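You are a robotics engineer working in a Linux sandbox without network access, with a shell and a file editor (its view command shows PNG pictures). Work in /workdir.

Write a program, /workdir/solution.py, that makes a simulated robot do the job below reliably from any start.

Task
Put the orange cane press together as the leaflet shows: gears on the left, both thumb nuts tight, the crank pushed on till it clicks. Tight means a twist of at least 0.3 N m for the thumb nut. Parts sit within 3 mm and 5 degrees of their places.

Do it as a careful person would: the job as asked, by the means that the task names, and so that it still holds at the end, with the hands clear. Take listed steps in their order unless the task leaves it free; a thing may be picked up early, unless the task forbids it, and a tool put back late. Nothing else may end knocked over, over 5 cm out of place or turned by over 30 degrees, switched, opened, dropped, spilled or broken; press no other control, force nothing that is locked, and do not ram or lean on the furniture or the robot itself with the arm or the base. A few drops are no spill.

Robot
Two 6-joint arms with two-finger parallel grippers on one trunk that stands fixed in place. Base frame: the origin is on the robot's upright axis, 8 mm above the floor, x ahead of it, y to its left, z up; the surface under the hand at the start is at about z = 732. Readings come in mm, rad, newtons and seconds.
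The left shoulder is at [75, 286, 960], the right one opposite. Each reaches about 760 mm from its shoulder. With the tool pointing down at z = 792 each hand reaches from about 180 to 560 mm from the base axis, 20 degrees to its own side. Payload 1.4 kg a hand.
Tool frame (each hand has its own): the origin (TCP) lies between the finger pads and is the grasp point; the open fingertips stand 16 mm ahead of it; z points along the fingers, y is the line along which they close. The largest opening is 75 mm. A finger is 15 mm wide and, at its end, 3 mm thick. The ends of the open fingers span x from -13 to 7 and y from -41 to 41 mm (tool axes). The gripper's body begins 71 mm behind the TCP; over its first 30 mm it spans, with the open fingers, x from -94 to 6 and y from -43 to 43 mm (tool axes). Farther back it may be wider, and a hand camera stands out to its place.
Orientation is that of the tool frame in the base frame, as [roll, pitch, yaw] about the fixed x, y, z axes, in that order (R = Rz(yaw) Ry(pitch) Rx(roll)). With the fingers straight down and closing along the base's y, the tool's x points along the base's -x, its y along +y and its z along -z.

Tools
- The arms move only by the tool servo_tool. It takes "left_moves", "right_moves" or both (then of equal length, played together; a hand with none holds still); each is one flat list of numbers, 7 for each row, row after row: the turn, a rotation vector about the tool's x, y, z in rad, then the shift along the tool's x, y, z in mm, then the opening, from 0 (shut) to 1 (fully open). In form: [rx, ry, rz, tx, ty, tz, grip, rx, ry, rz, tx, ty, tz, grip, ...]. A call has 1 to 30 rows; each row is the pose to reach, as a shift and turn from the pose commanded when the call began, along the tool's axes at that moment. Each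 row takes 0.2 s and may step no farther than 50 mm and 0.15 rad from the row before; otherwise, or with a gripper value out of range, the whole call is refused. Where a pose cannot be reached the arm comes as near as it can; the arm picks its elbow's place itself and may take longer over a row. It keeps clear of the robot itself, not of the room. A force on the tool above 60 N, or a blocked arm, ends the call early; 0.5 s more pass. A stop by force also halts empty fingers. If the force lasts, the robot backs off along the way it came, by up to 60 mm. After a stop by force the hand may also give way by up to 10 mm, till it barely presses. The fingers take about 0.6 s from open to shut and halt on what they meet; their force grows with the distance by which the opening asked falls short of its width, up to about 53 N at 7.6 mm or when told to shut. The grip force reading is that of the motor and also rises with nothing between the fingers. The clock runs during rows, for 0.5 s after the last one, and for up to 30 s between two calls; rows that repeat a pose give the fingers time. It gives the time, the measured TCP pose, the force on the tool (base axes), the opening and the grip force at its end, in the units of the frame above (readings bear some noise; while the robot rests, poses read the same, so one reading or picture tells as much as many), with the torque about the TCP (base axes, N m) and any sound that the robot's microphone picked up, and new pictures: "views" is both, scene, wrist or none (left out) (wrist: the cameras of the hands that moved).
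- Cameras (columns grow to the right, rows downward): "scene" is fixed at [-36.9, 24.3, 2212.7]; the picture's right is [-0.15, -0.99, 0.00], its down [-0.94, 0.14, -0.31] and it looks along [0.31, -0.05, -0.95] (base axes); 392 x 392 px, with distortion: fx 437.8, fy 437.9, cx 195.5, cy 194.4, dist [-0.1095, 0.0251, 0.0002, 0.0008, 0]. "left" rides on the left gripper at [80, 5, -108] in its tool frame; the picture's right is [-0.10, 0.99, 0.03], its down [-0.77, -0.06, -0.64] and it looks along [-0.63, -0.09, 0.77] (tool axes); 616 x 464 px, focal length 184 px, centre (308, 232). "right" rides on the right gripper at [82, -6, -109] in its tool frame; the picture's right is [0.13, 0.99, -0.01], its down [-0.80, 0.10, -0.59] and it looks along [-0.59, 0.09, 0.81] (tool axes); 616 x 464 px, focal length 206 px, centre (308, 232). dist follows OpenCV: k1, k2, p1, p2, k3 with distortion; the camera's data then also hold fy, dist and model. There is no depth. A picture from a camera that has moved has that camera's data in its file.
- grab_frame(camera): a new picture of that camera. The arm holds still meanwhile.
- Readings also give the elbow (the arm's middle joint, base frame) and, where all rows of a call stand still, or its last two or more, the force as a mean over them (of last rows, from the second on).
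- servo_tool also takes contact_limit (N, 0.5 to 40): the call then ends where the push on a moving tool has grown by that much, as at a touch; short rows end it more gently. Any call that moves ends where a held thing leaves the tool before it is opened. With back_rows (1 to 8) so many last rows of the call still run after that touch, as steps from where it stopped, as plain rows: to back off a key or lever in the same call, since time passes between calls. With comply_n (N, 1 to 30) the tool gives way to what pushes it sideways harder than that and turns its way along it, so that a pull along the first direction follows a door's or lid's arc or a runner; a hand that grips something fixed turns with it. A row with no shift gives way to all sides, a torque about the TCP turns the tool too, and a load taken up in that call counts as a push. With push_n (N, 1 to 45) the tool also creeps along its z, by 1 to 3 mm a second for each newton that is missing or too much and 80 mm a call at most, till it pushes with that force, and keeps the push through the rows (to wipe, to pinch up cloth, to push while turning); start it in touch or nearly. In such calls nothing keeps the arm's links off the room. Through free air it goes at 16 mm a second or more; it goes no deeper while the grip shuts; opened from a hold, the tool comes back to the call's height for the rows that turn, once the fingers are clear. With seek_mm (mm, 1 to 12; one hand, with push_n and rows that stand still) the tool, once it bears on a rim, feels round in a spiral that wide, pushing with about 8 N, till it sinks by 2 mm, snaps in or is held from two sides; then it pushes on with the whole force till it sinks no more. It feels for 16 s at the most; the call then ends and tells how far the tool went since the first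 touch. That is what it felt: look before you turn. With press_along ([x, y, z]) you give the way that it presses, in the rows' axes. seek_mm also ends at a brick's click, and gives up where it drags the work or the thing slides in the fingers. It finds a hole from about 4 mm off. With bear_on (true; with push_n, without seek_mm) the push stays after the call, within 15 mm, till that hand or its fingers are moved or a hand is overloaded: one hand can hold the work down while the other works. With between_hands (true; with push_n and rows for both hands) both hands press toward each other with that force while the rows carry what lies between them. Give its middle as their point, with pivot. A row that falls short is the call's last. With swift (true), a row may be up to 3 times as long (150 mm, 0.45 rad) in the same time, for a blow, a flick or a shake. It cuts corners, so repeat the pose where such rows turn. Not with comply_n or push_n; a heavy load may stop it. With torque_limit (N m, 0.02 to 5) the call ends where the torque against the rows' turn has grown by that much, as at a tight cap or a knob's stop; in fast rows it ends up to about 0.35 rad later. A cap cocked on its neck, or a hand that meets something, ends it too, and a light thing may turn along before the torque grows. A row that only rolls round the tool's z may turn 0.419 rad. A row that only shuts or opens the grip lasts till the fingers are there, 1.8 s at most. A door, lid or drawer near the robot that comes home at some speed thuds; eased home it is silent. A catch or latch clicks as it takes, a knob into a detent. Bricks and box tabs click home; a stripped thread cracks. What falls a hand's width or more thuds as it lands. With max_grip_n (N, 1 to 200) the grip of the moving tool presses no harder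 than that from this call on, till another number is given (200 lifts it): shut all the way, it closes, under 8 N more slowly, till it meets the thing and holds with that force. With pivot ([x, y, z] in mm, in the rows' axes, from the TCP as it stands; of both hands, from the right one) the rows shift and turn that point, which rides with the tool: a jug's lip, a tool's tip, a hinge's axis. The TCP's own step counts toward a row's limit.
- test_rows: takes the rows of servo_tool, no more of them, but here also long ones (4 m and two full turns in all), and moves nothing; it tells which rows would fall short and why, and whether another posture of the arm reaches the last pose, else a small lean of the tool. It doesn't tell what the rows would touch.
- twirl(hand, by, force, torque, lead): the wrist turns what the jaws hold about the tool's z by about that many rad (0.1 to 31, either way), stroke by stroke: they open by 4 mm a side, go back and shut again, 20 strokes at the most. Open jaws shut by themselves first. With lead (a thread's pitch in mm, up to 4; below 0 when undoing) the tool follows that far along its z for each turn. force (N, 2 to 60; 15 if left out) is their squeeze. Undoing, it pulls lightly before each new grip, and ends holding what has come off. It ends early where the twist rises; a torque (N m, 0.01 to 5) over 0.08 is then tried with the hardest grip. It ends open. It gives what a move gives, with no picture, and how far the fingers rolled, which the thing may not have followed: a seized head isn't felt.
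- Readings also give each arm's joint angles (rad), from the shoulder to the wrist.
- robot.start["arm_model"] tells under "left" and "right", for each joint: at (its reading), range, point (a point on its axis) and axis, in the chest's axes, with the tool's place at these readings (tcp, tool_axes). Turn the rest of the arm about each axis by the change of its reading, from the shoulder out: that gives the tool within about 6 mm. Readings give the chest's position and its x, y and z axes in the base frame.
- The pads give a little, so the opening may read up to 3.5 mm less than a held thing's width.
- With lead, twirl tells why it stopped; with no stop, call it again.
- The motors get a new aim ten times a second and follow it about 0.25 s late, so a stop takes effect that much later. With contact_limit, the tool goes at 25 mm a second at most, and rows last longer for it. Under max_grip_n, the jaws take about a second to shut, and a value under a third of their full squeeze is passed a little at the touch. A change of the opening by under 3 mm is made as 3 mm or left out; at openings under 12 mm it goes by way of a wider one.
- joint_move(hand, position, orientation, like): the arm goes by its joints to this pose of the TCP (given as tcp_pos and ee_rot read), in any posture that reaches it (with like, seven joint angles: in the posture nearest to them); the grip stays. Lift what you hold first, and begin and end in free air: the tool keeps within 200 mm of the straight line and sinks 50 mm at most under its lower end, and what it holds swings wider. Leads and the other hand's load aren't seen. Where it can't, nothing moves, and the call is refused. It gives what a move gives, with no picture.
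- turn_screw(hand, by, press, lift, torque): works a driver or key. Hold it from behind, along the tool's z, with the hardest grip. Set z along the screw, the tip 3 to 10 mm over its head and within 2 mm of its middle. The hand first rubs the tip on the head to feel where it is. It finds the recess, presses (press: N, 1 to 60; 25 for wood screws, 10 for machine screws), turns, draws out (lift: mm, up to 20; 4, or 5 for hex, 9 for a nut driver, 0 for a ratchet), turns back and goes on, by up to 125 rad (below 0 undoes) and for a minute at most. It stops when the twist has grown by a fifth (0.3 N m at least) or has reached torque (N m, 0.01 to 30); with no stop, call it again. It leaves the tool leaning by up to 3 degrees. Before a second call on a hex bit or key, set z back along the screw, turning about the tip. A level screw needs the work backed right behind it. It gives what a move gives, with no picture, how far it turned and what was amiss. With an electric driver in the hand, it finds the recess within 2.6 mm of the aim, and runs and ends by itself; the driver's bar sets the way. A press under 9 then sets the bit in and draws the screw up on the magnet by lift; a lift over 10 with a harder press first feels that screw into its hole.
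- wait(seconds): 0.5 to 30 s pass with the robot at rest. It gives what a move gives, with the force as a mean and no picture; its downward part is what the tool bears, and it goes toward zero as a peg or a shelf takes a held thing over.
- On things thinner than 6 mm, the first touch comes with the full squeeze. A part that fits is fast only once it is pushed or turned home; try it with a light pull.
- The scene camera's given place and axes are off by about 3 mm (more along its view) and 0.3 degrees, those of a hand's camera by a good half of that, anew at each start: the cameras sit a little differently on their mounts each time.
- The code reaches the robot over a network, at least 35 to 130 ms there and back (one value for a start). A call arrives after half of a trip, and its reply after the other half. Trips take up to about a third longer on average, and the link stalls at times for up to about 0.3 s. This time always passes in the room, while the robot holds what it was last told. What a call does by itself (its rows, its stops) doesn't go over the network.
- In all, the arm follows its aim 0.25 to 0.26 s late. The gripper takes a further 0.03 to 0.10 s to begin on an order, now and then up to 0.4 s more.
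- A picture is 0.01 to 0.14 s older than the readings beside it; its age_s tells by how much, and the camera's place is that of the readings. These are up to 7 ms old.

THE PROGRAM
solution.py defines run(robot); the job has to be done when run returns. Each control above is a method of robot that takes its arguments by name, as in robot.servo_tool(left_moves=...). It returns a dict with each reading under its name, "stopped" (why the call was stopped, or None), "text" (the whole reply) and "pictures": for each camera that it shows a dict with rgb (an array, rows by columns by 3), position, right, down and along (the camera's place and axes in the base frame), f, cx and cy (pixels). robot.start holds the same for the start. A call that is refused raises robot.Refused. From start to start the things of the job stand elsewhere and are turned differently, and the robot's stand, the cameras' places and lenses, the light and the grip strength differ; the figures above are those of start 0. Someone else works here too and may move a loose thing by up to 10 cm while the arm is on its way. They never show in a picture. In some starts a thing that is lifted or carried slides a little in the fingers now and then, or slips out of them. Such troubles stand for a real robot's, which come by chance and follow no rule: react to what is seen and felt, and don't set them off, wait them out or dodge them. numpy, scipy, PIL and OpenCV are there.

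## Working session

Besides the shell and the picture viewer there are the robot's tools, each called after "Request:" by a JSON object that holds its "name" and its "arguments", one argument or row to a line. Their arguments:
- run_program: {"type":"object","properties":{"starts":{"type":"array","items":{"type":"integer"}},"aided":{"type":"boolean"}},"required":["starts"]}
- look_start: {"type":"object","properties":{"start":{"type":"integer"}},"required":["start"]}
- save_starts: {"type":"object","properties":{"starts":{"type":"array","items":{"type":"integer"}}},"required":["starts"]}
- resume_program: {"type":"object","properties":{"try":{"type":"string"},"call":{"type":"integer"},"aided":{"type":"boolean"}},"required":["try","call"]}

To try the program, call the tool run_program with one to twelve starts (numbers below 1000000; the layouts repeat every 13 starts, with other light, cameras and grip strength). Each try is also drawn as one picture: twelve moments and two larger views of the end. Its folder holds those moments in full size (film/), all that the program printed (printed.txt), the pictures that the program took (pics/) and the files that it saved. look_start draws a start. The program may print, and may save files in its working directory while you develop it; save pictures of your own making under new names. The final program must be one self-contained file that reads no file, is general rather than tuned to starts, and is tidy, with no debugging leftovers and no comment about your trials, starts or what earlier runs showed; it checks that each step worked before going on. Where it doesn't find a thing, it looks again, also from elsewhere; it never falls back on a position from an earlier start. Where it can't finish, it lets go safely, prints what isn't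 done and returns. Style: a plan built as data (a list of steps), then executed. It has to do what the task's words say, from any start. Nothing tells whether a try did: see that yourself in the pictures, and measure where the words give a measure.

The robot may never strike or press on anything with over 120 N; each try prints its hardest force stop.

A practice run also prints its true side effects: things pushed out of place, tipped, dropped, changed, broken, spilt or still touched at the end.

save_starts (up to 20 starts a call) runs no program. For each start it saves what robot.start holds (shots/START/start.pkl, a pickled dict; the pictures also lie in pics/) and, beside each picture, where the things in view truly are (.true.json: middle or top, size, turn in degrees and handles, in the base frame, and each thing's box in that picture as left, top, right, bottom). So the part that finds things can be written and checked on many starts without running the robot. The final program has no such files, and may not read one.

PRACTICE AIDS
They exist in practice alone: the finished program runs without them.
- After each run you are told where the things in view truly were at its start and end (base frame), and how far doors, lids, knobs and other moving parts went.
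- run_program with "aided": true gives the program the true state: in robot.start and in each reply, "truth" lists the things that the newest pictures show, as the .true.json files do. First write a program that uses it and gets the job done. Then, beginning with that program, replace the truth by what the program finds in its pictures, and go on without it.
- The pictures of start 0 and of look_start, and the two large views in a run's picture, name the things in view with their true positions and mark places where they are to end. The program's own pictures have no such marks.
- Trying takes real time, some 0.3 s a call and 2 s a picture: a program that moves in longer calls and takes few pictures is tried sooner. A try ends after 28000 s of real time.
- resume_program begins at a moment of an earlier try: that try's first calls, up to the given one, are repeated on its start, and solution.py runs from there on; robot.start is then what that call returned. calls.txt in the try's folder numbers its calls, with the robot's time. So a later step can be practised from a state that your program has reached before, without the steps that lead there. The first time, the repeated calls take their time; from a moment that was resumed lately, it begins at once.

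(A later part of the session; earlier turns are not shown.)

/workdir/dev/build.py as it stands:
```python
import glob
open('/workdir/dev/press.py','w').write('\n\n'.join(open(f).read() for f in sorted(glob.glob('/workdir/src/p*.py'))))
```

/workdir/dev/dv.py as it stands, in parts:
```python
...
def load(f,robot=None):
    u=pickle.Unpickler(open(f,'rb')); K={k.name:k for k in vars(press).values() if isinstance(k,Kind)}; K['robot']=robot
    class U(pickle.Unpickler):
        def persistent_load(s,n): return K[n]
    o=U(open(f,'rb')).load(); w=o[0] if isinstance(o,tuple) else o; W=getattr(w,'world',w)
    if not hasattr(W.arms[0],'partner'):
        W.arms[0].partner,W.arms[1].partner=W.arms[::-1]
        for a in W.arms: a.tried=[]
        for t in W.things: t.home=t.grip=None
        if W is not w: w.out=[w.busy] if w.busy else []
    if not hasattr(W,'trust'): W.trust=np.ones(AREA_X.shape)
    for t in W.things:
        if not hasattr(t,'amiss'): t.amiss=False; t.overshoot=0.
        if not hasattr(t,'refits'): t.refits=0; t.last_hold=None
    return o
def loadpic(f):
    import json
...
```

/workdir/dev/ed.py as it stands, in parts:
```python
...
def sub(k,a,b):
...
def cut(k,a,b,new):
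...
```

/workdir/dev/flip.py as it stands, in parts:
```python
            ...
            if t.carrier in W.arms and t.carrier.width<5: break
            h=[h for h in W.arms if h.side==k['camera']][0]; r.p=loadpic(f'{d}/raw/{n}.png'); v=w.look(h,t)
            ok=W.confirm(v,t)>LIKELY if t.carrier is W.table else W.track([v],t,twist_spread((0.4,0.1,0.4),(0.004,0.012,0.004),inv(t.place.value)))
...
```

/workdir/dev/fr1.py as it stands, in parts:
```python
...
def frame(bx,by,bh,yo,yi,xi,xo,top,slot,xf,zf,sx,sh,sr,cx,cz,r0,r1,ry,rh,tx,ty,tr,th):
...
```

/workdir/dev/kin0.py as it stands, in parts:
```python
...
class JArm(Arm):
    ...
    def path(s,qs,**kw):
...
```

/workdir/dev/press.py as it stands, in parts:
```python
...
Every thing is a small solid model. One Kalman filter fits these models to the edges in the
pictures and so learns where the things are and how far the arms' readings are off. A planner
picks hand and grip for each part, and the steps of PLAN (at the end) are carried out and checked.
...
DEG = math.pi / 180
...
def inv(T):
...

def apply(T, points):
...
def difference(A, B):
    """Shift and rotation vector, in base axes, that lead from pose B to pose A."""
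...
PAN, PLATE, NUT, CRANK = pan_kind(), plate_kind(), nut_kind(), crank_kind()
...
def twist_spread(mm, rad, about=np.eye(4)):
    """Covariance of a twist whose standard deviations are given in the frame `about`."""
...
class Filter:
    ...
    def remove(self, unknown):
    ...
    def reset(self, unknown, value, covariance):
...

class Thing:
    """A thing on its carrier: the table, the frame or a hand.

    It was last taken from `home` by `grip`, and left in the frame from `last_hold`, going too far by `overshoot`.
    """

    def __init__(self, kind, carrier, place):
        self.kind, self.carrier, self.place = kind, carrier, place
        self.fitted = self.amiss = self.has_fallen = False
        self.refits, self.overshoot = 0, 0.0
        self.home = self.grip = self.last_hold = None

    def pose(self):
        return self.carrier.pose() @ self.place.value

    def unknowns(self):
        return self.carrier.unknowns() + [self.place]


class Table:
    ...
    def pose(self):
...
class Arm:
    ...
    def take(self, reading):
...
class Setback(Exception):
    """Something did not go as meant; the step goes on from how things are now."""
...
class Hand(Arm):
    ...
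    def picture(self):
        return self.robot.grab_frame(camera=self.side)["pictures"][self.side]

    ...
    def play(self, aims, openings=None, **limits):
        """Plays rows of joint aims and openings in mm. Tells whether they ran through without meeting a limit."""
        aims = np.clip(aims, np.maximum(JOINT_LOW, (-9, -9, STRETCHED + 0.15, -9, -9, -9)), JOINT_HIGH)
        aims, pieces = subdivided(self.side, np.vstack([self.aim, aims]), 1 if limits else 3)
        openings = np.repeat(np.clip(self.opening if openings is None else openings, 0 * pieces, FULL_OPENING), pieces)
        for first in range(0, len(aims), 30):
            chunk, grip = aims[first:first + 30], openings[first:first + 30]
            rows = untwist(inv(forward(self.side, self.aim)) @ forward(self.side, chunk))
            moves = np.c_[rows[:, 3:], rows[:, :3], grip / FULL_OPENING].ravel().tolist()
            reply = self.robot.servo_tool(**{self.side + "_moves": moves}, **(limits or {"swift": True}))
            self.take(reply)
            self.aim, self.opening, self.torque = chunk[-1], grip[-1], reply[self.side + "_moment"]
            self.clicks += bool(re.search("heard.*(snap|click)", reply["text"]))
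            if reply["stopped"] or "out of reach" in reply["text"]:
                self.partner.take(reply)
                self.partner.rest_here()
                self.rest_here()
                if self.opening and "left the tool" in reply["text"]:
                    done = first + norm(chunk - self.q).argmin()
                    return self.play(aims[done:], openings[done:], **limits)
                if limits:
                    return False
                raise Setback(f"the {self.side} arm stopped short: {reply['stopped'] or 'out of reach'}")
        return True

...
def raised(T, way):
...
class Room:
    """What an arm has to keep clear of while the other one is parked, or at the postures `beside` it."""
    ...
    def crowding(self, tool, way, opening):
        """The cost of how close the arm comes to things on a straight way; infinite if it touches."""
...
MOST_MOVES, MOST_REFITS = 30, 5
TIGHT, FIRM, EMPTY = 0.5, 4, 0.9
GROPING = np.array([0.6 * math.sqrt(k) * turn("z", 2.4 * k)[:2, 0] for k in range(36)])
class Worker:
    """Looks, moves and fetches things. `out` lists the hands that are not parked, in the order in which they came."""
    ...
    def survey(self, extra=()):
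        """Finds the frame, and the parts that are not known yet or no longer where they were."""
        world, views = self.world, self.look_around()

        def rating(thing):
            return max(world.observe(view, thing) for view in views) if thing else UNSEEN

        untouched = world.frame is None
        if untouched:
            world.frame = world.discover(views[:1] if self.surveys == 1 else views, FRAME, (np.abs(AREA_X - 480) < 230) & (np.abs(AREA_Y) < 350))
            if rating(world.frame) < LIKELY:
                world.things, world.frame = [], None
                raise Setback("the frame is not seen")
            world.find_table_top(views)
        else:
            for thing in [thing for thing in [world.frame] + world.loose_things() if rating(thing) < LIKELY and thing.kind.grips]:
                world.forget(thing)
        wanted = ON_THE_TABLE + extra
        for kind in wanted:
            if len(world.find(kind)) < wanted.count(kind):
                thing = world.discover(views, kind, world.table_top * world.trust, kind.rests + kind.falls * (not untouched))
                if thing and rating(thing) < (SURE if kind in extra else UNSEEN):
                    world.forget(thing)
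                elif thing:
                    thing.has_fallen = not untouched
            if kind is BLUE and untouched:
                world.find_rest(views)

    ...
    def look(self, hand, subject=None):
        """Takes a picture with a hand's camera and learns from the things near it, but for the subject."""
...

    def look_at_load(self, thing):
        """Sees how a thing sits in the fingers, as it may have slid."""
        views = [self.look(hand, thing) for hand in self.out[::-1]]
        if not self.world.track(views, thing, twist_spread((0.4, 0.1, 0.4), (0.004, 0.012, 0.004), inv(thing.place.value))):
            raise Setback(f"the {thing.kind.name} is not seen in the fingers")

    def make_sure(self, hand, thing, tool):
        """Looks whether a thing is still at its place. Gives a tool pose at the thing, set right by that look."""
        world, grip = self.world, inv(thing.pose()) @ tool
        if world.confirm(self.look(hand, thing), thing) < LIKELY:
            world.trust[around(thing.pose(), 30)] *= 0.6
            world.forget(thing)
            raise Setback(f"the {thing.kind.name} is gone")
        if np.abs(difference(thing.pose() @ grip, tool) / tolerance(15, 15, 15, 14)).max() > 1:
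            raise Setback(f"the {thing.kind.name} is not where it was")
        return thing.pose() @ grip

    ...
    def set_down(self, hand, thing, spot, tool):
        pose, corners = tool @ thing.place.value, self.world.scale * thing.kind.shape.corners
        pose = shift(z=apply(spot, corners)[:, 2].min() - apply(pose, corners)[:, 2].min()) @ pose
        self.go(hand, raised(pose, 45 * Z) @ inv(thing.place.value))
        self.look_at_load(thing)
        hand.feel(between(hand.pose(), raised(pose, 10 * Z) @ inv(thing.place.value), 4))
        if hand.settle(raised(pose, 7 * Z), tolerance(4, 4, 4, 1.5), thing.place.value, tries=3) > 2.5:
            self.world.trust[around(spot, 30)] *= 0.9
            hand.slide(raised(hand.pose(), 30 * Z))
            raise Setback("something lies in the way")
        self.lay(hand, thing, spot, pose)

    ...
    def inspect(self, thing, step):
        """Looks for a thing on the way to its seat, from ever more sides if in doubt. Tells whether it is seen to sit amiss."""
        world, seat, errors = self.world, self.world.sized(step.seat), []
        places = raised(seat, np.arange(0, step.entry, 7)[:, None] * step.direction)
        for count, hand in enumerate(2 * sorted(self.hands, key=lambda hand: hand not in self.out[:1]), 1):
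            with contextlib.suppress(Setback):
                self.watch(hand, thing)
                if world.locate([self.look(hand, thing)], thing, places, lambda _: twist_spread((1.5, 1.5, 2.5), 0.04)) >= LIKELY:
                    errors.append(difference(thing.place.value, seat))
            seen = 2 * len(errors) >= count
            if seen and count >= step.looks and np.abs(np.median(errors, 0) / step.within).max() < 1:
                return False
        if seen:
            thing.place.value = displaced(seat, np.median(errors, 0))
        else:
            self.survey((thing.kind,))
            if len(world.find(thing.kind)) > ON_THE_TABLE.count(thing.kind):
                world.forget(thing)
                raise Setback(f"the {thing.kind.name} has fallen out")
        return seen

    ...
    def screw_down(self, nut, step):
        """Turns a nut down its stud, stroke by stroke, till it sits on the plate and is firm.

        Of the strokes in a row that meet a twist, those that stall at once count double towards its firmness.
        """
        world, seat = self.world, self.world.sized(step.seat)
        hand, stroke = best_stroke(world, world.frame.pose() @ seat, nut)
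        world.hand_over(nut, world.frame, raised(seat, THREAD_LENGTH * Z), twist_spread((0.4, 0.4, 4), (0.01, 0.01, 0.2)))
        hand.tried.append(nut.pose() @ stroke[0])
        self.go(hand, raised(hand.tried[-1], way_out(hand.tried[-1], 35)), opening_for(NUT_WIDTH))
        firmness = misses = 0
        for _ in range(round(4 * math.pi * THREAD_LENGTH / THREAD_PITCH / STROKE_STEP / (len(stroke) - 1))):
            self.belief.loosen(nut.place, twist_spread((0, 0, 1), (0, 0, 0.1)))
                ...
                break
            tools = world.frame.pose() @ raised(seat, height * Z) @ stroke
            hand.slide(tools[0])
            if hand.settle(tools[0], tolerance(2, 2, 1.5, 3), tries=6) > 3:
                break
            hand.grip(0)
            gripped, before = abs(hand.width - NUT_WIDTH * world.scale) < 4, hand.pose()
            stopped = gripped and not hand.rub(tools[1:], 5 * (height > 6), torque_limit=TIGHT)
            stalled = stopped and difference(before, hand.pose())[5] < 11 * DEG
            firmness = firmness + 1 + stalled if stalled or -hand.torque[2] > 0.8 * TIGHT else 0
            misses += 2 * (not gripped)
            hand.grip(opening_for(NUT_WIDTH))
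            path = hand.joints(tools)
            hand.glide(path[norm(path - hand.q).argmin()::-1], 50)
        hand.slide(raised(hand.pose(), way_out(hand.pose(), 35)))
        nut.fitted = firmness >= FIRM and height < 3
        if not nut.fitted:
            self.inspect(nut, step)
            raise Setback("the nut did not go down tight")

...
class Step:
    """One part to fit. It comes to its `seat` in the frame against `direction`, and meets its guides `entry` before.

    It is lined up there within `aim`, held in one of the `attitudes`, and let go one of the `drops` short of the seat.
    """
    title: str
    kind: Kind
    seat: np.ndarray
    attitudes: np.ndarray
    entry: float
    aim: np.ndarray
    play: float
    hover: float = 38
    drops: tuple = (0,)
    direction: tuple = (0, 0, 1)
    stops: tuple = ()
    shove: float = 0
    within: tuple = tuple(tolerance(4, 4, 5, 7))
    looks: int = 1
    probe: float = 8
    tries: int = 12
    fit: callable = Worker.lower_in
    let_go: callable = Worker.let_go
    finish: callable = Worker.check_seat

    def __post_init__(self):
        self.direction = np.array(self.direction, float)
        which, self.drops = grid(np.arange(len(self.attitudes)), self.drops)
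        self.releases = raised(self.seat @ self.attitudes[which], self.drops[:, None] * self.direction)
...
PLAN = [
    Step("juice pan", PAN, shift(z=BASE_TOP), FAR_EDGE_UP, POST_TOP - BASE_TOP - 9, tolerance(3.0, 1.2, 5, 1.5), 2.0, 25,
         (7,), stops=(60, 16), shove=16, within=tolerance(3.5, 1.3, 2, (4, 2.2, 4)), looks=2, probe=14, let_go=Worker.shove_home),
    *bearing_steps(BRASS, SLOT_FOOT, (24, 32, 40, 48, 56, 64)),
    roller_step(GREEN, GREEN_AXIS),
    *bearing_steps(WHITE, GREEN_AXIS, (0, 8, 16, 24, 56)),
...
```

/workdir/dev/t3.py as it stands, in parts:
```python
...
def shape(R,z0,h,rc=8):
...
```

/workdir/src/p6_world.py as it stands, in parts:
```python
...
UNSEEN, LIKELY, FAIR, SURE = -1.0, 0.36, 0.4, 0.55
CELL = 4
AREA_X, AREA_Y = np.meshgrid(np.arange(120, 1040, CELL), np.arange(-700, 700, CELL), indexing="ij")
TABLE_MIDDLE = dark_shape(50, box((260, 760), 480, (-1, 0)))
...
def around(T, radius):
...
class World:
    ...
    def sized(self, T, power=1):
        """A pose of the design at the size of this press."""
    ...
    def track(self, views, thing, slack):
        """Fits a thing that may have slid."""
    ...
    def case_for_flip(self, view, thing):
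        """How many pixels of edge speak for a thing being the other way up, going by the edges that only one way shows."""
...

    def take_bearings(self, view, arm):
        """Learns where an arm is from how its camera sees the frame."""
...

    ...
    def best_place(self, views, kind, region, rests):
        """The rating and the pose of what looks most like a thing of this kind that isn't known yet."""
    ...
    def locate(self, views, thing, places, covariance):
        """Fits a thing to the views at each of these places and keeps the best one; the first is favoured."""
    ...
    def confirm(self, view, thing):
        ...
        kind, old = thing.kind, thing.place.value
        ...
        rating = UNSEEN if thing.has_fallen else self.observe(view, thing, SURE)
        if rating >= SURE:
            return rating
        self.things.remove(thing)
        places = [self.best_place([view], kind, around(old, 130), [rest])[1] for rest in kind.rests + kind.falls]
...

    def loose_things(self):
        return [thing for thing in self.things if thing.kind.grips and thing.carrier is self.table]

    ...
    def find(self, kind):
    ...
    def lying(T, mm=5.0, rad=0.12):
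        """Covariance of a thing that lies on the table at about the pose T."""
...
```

View /workdir/pics/m.png

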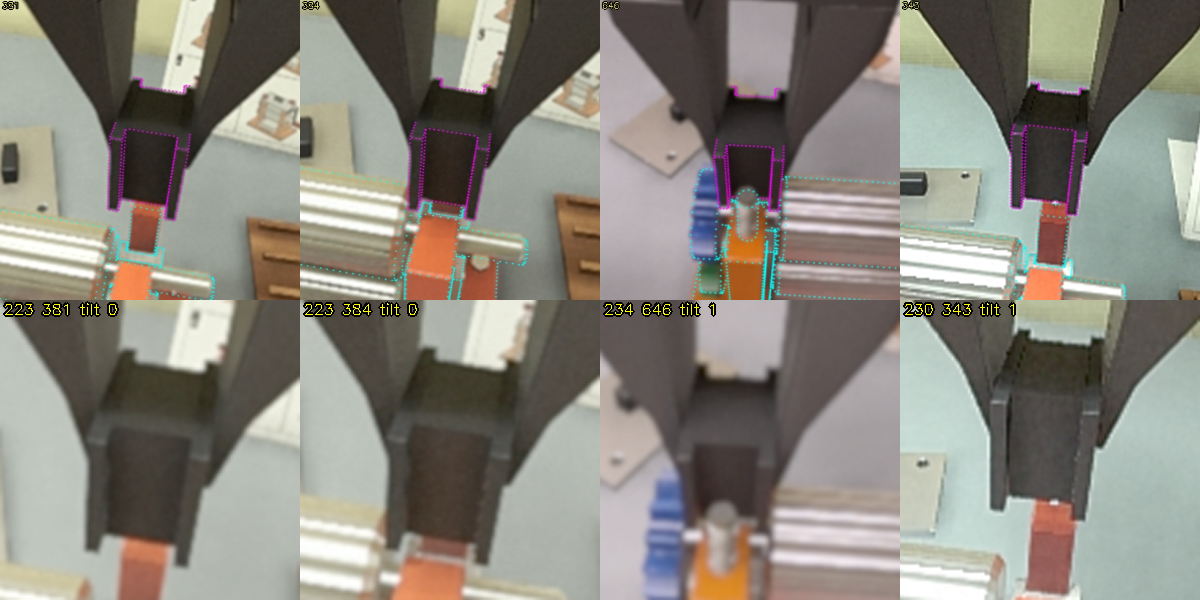

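```bash
cd /workdir/dev; cat > /tmp/e.py <<'E'
import sys; sys.path.insert(0,'/workdir/dev')
from ed import *
k=[f for f in glob.glob('/workdir/src/*.py') if 'class Thing:' in open(f).read()][0]
sub(k,'''going too far by `overshoot`.
''','''going too far by `overshoot`.
    `doubt` sums up what speaks for its being the other way up.
''')
sub(k,'self.refits, self.overshoot = 0, 0.0','self.refits, self.overshoot, self.doubt = 0, 0.0, 0.0')
sub(6,'CELL = 4\n','NO_DOUBT = -40\nCELL = 4\n')
sub(6,'''    def take_bearings(self, view, arm):''','''    def proves_flipped(self, view, thing):
        """Adds a view to the doubt about which way up a thing is. Tells whether it is now taken to be the other way."""
        if thing.kind.flip is None:
            return False
        doubt = thing.doubt + self.case_for_flip(view, thing)
        thing.doubt = max(-abs(doubt), NO_DOUBT)
        if doubt > 0:
            flip = self.sized(thing.kind.flip)
            place = thing.place.value @ flip
            if thing.carrier is self.table:
                place[2, 3] -= apply(place, self.scale * thing.kind.shape.corners)[:, 2].min()
                self.belief.reset(thing.place, place, self.lying(place))
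            else:
                thing.home, thing.grip = thing.home @ flip, flip @ thing.grip
                self.belief.reset(thing.place, place, twist_spread(1.5, 0.03))
        return doubt > 0

    def take_bearings(self, view, arm):''')
cut(6,'        if rating >= SURE:\n            return rating\n','\n    def loose_things','''        if rating < SURE:
            self.things.remove(thing)
            places = [self.best_place([view], kind, around(old, 130), [rest])[1] for rest in kind.rests + kind.falls]
            self.things.append(thing)
            rating = self.locate([view], thing, [old] + [place for place in places if place is not None], self.lying)
            thing.doubt *= round(old[:3, 2] @ thing.place.value[:3, 2])
        if rating >= LIKELY:
            self.proves_flipped(view, thing)
        return rating
''')
sub(9,'''                    thing.has_fallen = not untouched
''','''                    thing.has_fallen = not untouched
                    thing.doubt = NO_DOUBT * thing.pose()[2, 2] * (1 if untouched else 0.25)
''')
cut(9,'    def look_at_load(self, thing):','\n    def make_sure','''    def look_at_load(self, thing, afresh=False):
        """Sees how a thing sits in the fingers, as it may have slid; `afresh`, also which way up it is."""
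        views = [self.look(hand, thing) for hand in self.out[::-1]]
        if not self.world.track(views, thing, twist_spread((0.4, 0.1, 0.4), (0.004, 0.012, 0.004), inv(thing.place.value))):
            raise Setback(f"the {thing.kind.name} is not seen in the fingers")
        if afresh and self.world.proves_flipped(views[0], thing):
            raise Setback(f"the {thing.kind.name} is the other way up")
''')
sub(9,'''        self.look_at_load(thing)
        for aside in''','''        self.look_at_load(thing, afresh=True)
        for aside in''')
sub(9,'''                self.look_at_load(thing)
                release, spot''','''                self.look_at_load(thing, afresh=True)
                release, spot''')
# nut
sub(9,'TIGHT, FIRM, EMPTY = 0.5, 4, 0.9','TIGHT, FIRM, EMPTY = 0.5, 5, 0.9')
sub(9,'''        Of the strokes in a row that meet a twist, those that stall at once count double towards its firmness.
''','''        Each stroke in a row that is soon stopped adds to its firmness; one that stalls or shows the twist, once more.
        A nut that has had twice its turns is as firm as the pads can make it.
''')
cut(9,'            stalled = stopped and','            misses += 2 *','''            turned = difference(before, hand.pose())[5] / DEG if stopped else np.inf
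            signs = int(turned < 38) + int(turned < 11 or -hand.torque[2] > 0.8 * TIGHT)
            firmness = firmness + signs if signs else 0
''')
sub(9,'''argmin()::-1], 50)
''','''argmin()::-1], 50)
        else:
            firmness = FIRM
''')
# slips
sub(7,'''                if self.opening and "left the tool" in reply["text"]:
''','''                slipped = "left the tool" in reply["text"]
                if slipped and self.opening:
''')
sub(7,'''                if limits:
                    return False''','''                if limits and not slipped:
                    return False''')
sub(9,'''        places = raised(seat, np.arange(0, step.entry, 7)[:, None] * step.direction)
''','''        places = raised(seat, np.vstack([np.arange(0, step.entry, 7)[:, None] * step.direction, *step.astray]))
''')
sub(9,'''    looks: int = 1
''','''    looks: int = 1
    astray: tuple = ()
''')
sub(9,'''let go one of the `drops` short of the seat.
''','''let go one of the `drops` short of the seat.
    Then it is looked for along that way and at the places `astray` from the seat.
''')
sub(9,'''looks=2, probe=14, let_go=Worker.shove_home),''','''looks=2, probe=14, let_go=Worker.shove_home,
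         astray=tuple((side * x, 0, 4) for side in (-1, 1) for x in range(10, 60, 7))),''')
sub('/workdir/dev/dv.py',"        if not hasattr(t,'amiss')","        if not hasattr(t,'doubt'): t.doubt=-40*t.pose()[2,2]\n        if not hasattr(t,'amiss')")
E
grep -q proves_flipped ../src/p6_world.py || python3 /tmp/e.py; python3 build.py; cat > t14.py <<'E'
from dv import *
class R:
    Refused=Exception
    def grab_frame(s,camera): return {'pictures':{camera:s.p}}
d='/workdir/runs/049_start234'; L,A=pickle.load(open(d+'/L.pkl','rb')); r=R(); w,i,n=load(d+'/s87.pkl',r); W=w.world; t=W.find(PAN)[0]; step=PLAN[0]; seat=W.sized(step.seat)
places = raised(seat, np.vstack([np.arange(0, step.entry, 7)[:, None] * step.direction, *step.astray]))
for n,_,k,o in [l for l in L if 87<l[0]<130 and l[1]=='grab_frame']:
    for h in W.arms: h.take([l[3] for l in L if l[0]<n and (h.side+'_moves' in l[2] or l[2].get('hand')==h.side)][-1])
    h=[h for h in W.arms if h.side==k['camera']][0]; r.p=loadpic(f'{d}/raw/{n}.png')
    print(n,round(W.locate([w.look(h,t)],t,places,lambda _: twist_spread((1.5, 1.5, 2.5), 0.04)),2),difference(t.place.value,seat)*np.repeat([1,1/DEG],3))
for f in sorted(glob.glob('/workdir/runs/04[59]*')):
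    S=sorted(int(x.split('/s')[-1][:-4]) for x in glob.glob(f+'/s*.pkl')); w=next(w for s in S for w in [load(f'{f}/s{s}.pkl',r)[0]] if w.world.find(PAN) and w.world.find(PAN)[0].carrier is w.world.frame); W=w.world; t=W.find(PAN)[0]
    hand, approach, way, grip, width = t.last_hold
    print(f[-3:],[round(Room(W,hand,t).crowding(W.frame.pose()@raised(W.sized(step.seat),np.array([x,0,4]))@approach,way,width+6),1) for x in (-30,0,10,20,25,30,40,50)])
E
python3 t14.py | sed 's/np.float64//g'
```

```text
90 0.72 [25.01  0.71  4.37  1.21 -3.63  0.38]
94 0.61 [29.44 -0.38 -0.34 -0.68 -1.14  0.79]
99 0.67 [24.26  1.28  3.66 -0.34 -1.93 -0.53]
104 0.62 [34.86 -1.37 -4.56  0.   -2.29  0.71]
108 0.6 [28.06  1.05  2.83 -2.38 -2.92 -1.63]
118 0.7 [24.78  1.46  4.44  0.86 -3.39  0.28]
121 0.64 [27.32 -1.02 -2.35 -0.54 -2.66 -0.56]
124 0.61 [23.62 -0.92  5.17  0.03  0.08  0.87]
128 0.59 [28.99 -0.65 -0.87 -0.19 -0.79  1.23]
209 [np.float32(0.7), np.float32(1.9), inf, inf, inf, inf, inf, inf]
210 [np.float32(1.2), np.float32(0.9), inf, inf, inf, inf, inf, inf]
213 [np.float32(0.1), np.float32(0.9), np.float32(5.9), inf, inf, inf, inf, inf]
214 [np.float32(0.5), np.float32(0.8), inf, inf, inf, inf, inf, inf]
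217 [np.float32(1.9), np.float32(0.8), inf, inf, inf, inf, inf, inf]
218 [0.0, np.float32(1.1), np.float32(1.2), inf, inf, inf, inf, inf]
219 [0.0, np.float32(0.6), inf, inf, inf, inf, inf, inf]
220 [0.0, np.float32(0.7), np.float32(1.0), inf, inf, inf, inf, inf]
222 [np.float32(1.6), np.float32(1.5), inf, inf, inf, inf, inf, inf]
223 [np.float32(0.9), np.float32(1.0), np.float32(2.8), inf, inf, inf, inf, inf]
230 [np.float32(1.9), np.float32(1.0), np.float32(0.5), inf, inf, inf, inf, inf]
232 [np.float32(0.2), np.float32(0.9), inf, inf, inf, inf, inf, inf]
233 [np.float32(0.1), np.float32(0.9), np.float32(1.5), inf, inf, inf, inf, inf]
234 [0.0, np.float32(0.6), np.float32(2.5), inf, inf, inf, inf, inf]
240 [np.float32(0.6), np.float32(0.9), inf, inf, inf, inf, inf, inf]
244 [0.0, np.float32(1.0), np.float32(0.8), inf, inf, inf, inf, inf]
```

```bash
cd /workdir; cat solution.py; cat dev/cfg.py; wc -l src/*.py; ls dev; ls -t | head -20
```

```text
import sys; sys.path.insert(0,'/workdir/dev')
from harness import run
def pre(w,P):
    if int(os.getcwd().split('start')[-1])>=900:
        import slips; slips.arm_slips(w,P)
   180 src/p1_geometry.py
   208 src/p2_shapes.py
   226 src/p3_vision.py
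   103 src/p4_things.py
   209 src/p5_filter.py
   319 src/p6_world.py
   188 src/p7_hand.py
   361 src/p8_planner.py
   532 src/p9_work.py
  2326 total
__pycache__
a.txt
b.txt
bad1.pkl
bad2.pkl
be0.py
build.py
c1.py
cal0.py
cfg.py
ck.py
ck2.py
ck3.py
ckf.py
ckv.pkl
ckv.py
ckv2.py
ckv3.pkl
ckv3.py
cl.py
crop.py
crop0.py
drift.py
drift2.py
dv.py
e.py
e1.py
ec.py
ed.py
fin.py
flip.py
flip2.py
fr0.py
fr1.pkl
fr1.py
gm.py
gr0.py
harness.py
k0.py
kin0.py
lag.py
lay.py
lf.py
lg
ly2.py
mkobs.py
mkobs2.py
mont.py
nuts.py
nuts2.py
obs014.pkl
obs019.pkl
ov.py
ovn.py
pa0.py
pf.py
pl.py
pl2.py
plf.py
posneg.pkl
press.py
pu.py
pu2.py
pu3.py
pu4.py
pu5.py
pu6.py
pulses.pkl
pv.pkl
pv.py
rnd.py
rnd2.py
rp.py
rs.py
sh0.py
slips.py
sm.py
solution_046.py
src_033
src_036
src_040
src_043
src_044
src_046
sv.py
sv2.py
sv3.py
svall.py
sw.py
t1.py
t10.py
t11.py
t12.py
t13.py
t14.py
t147.py
t2.py
t3.py
t4.py
t5.py
t6.py
t7.py
t8.py
t9.py
te.py
tk.py
tr.py
tsh.py
tsh2.py
tv.py
tz.py
vis0.py
w0.pkl
w1.pkl
w10.pkl
w12.pkl
w2.pkl
w3.pkl
w4.pkl
w5.pkl
w6.pkl
w7.pkl
w8.pkl
w9.pkl
z1.py
z2.py
z3.py
zoom.py
dev
runs
solution.py
src
shots
pics
start0
```

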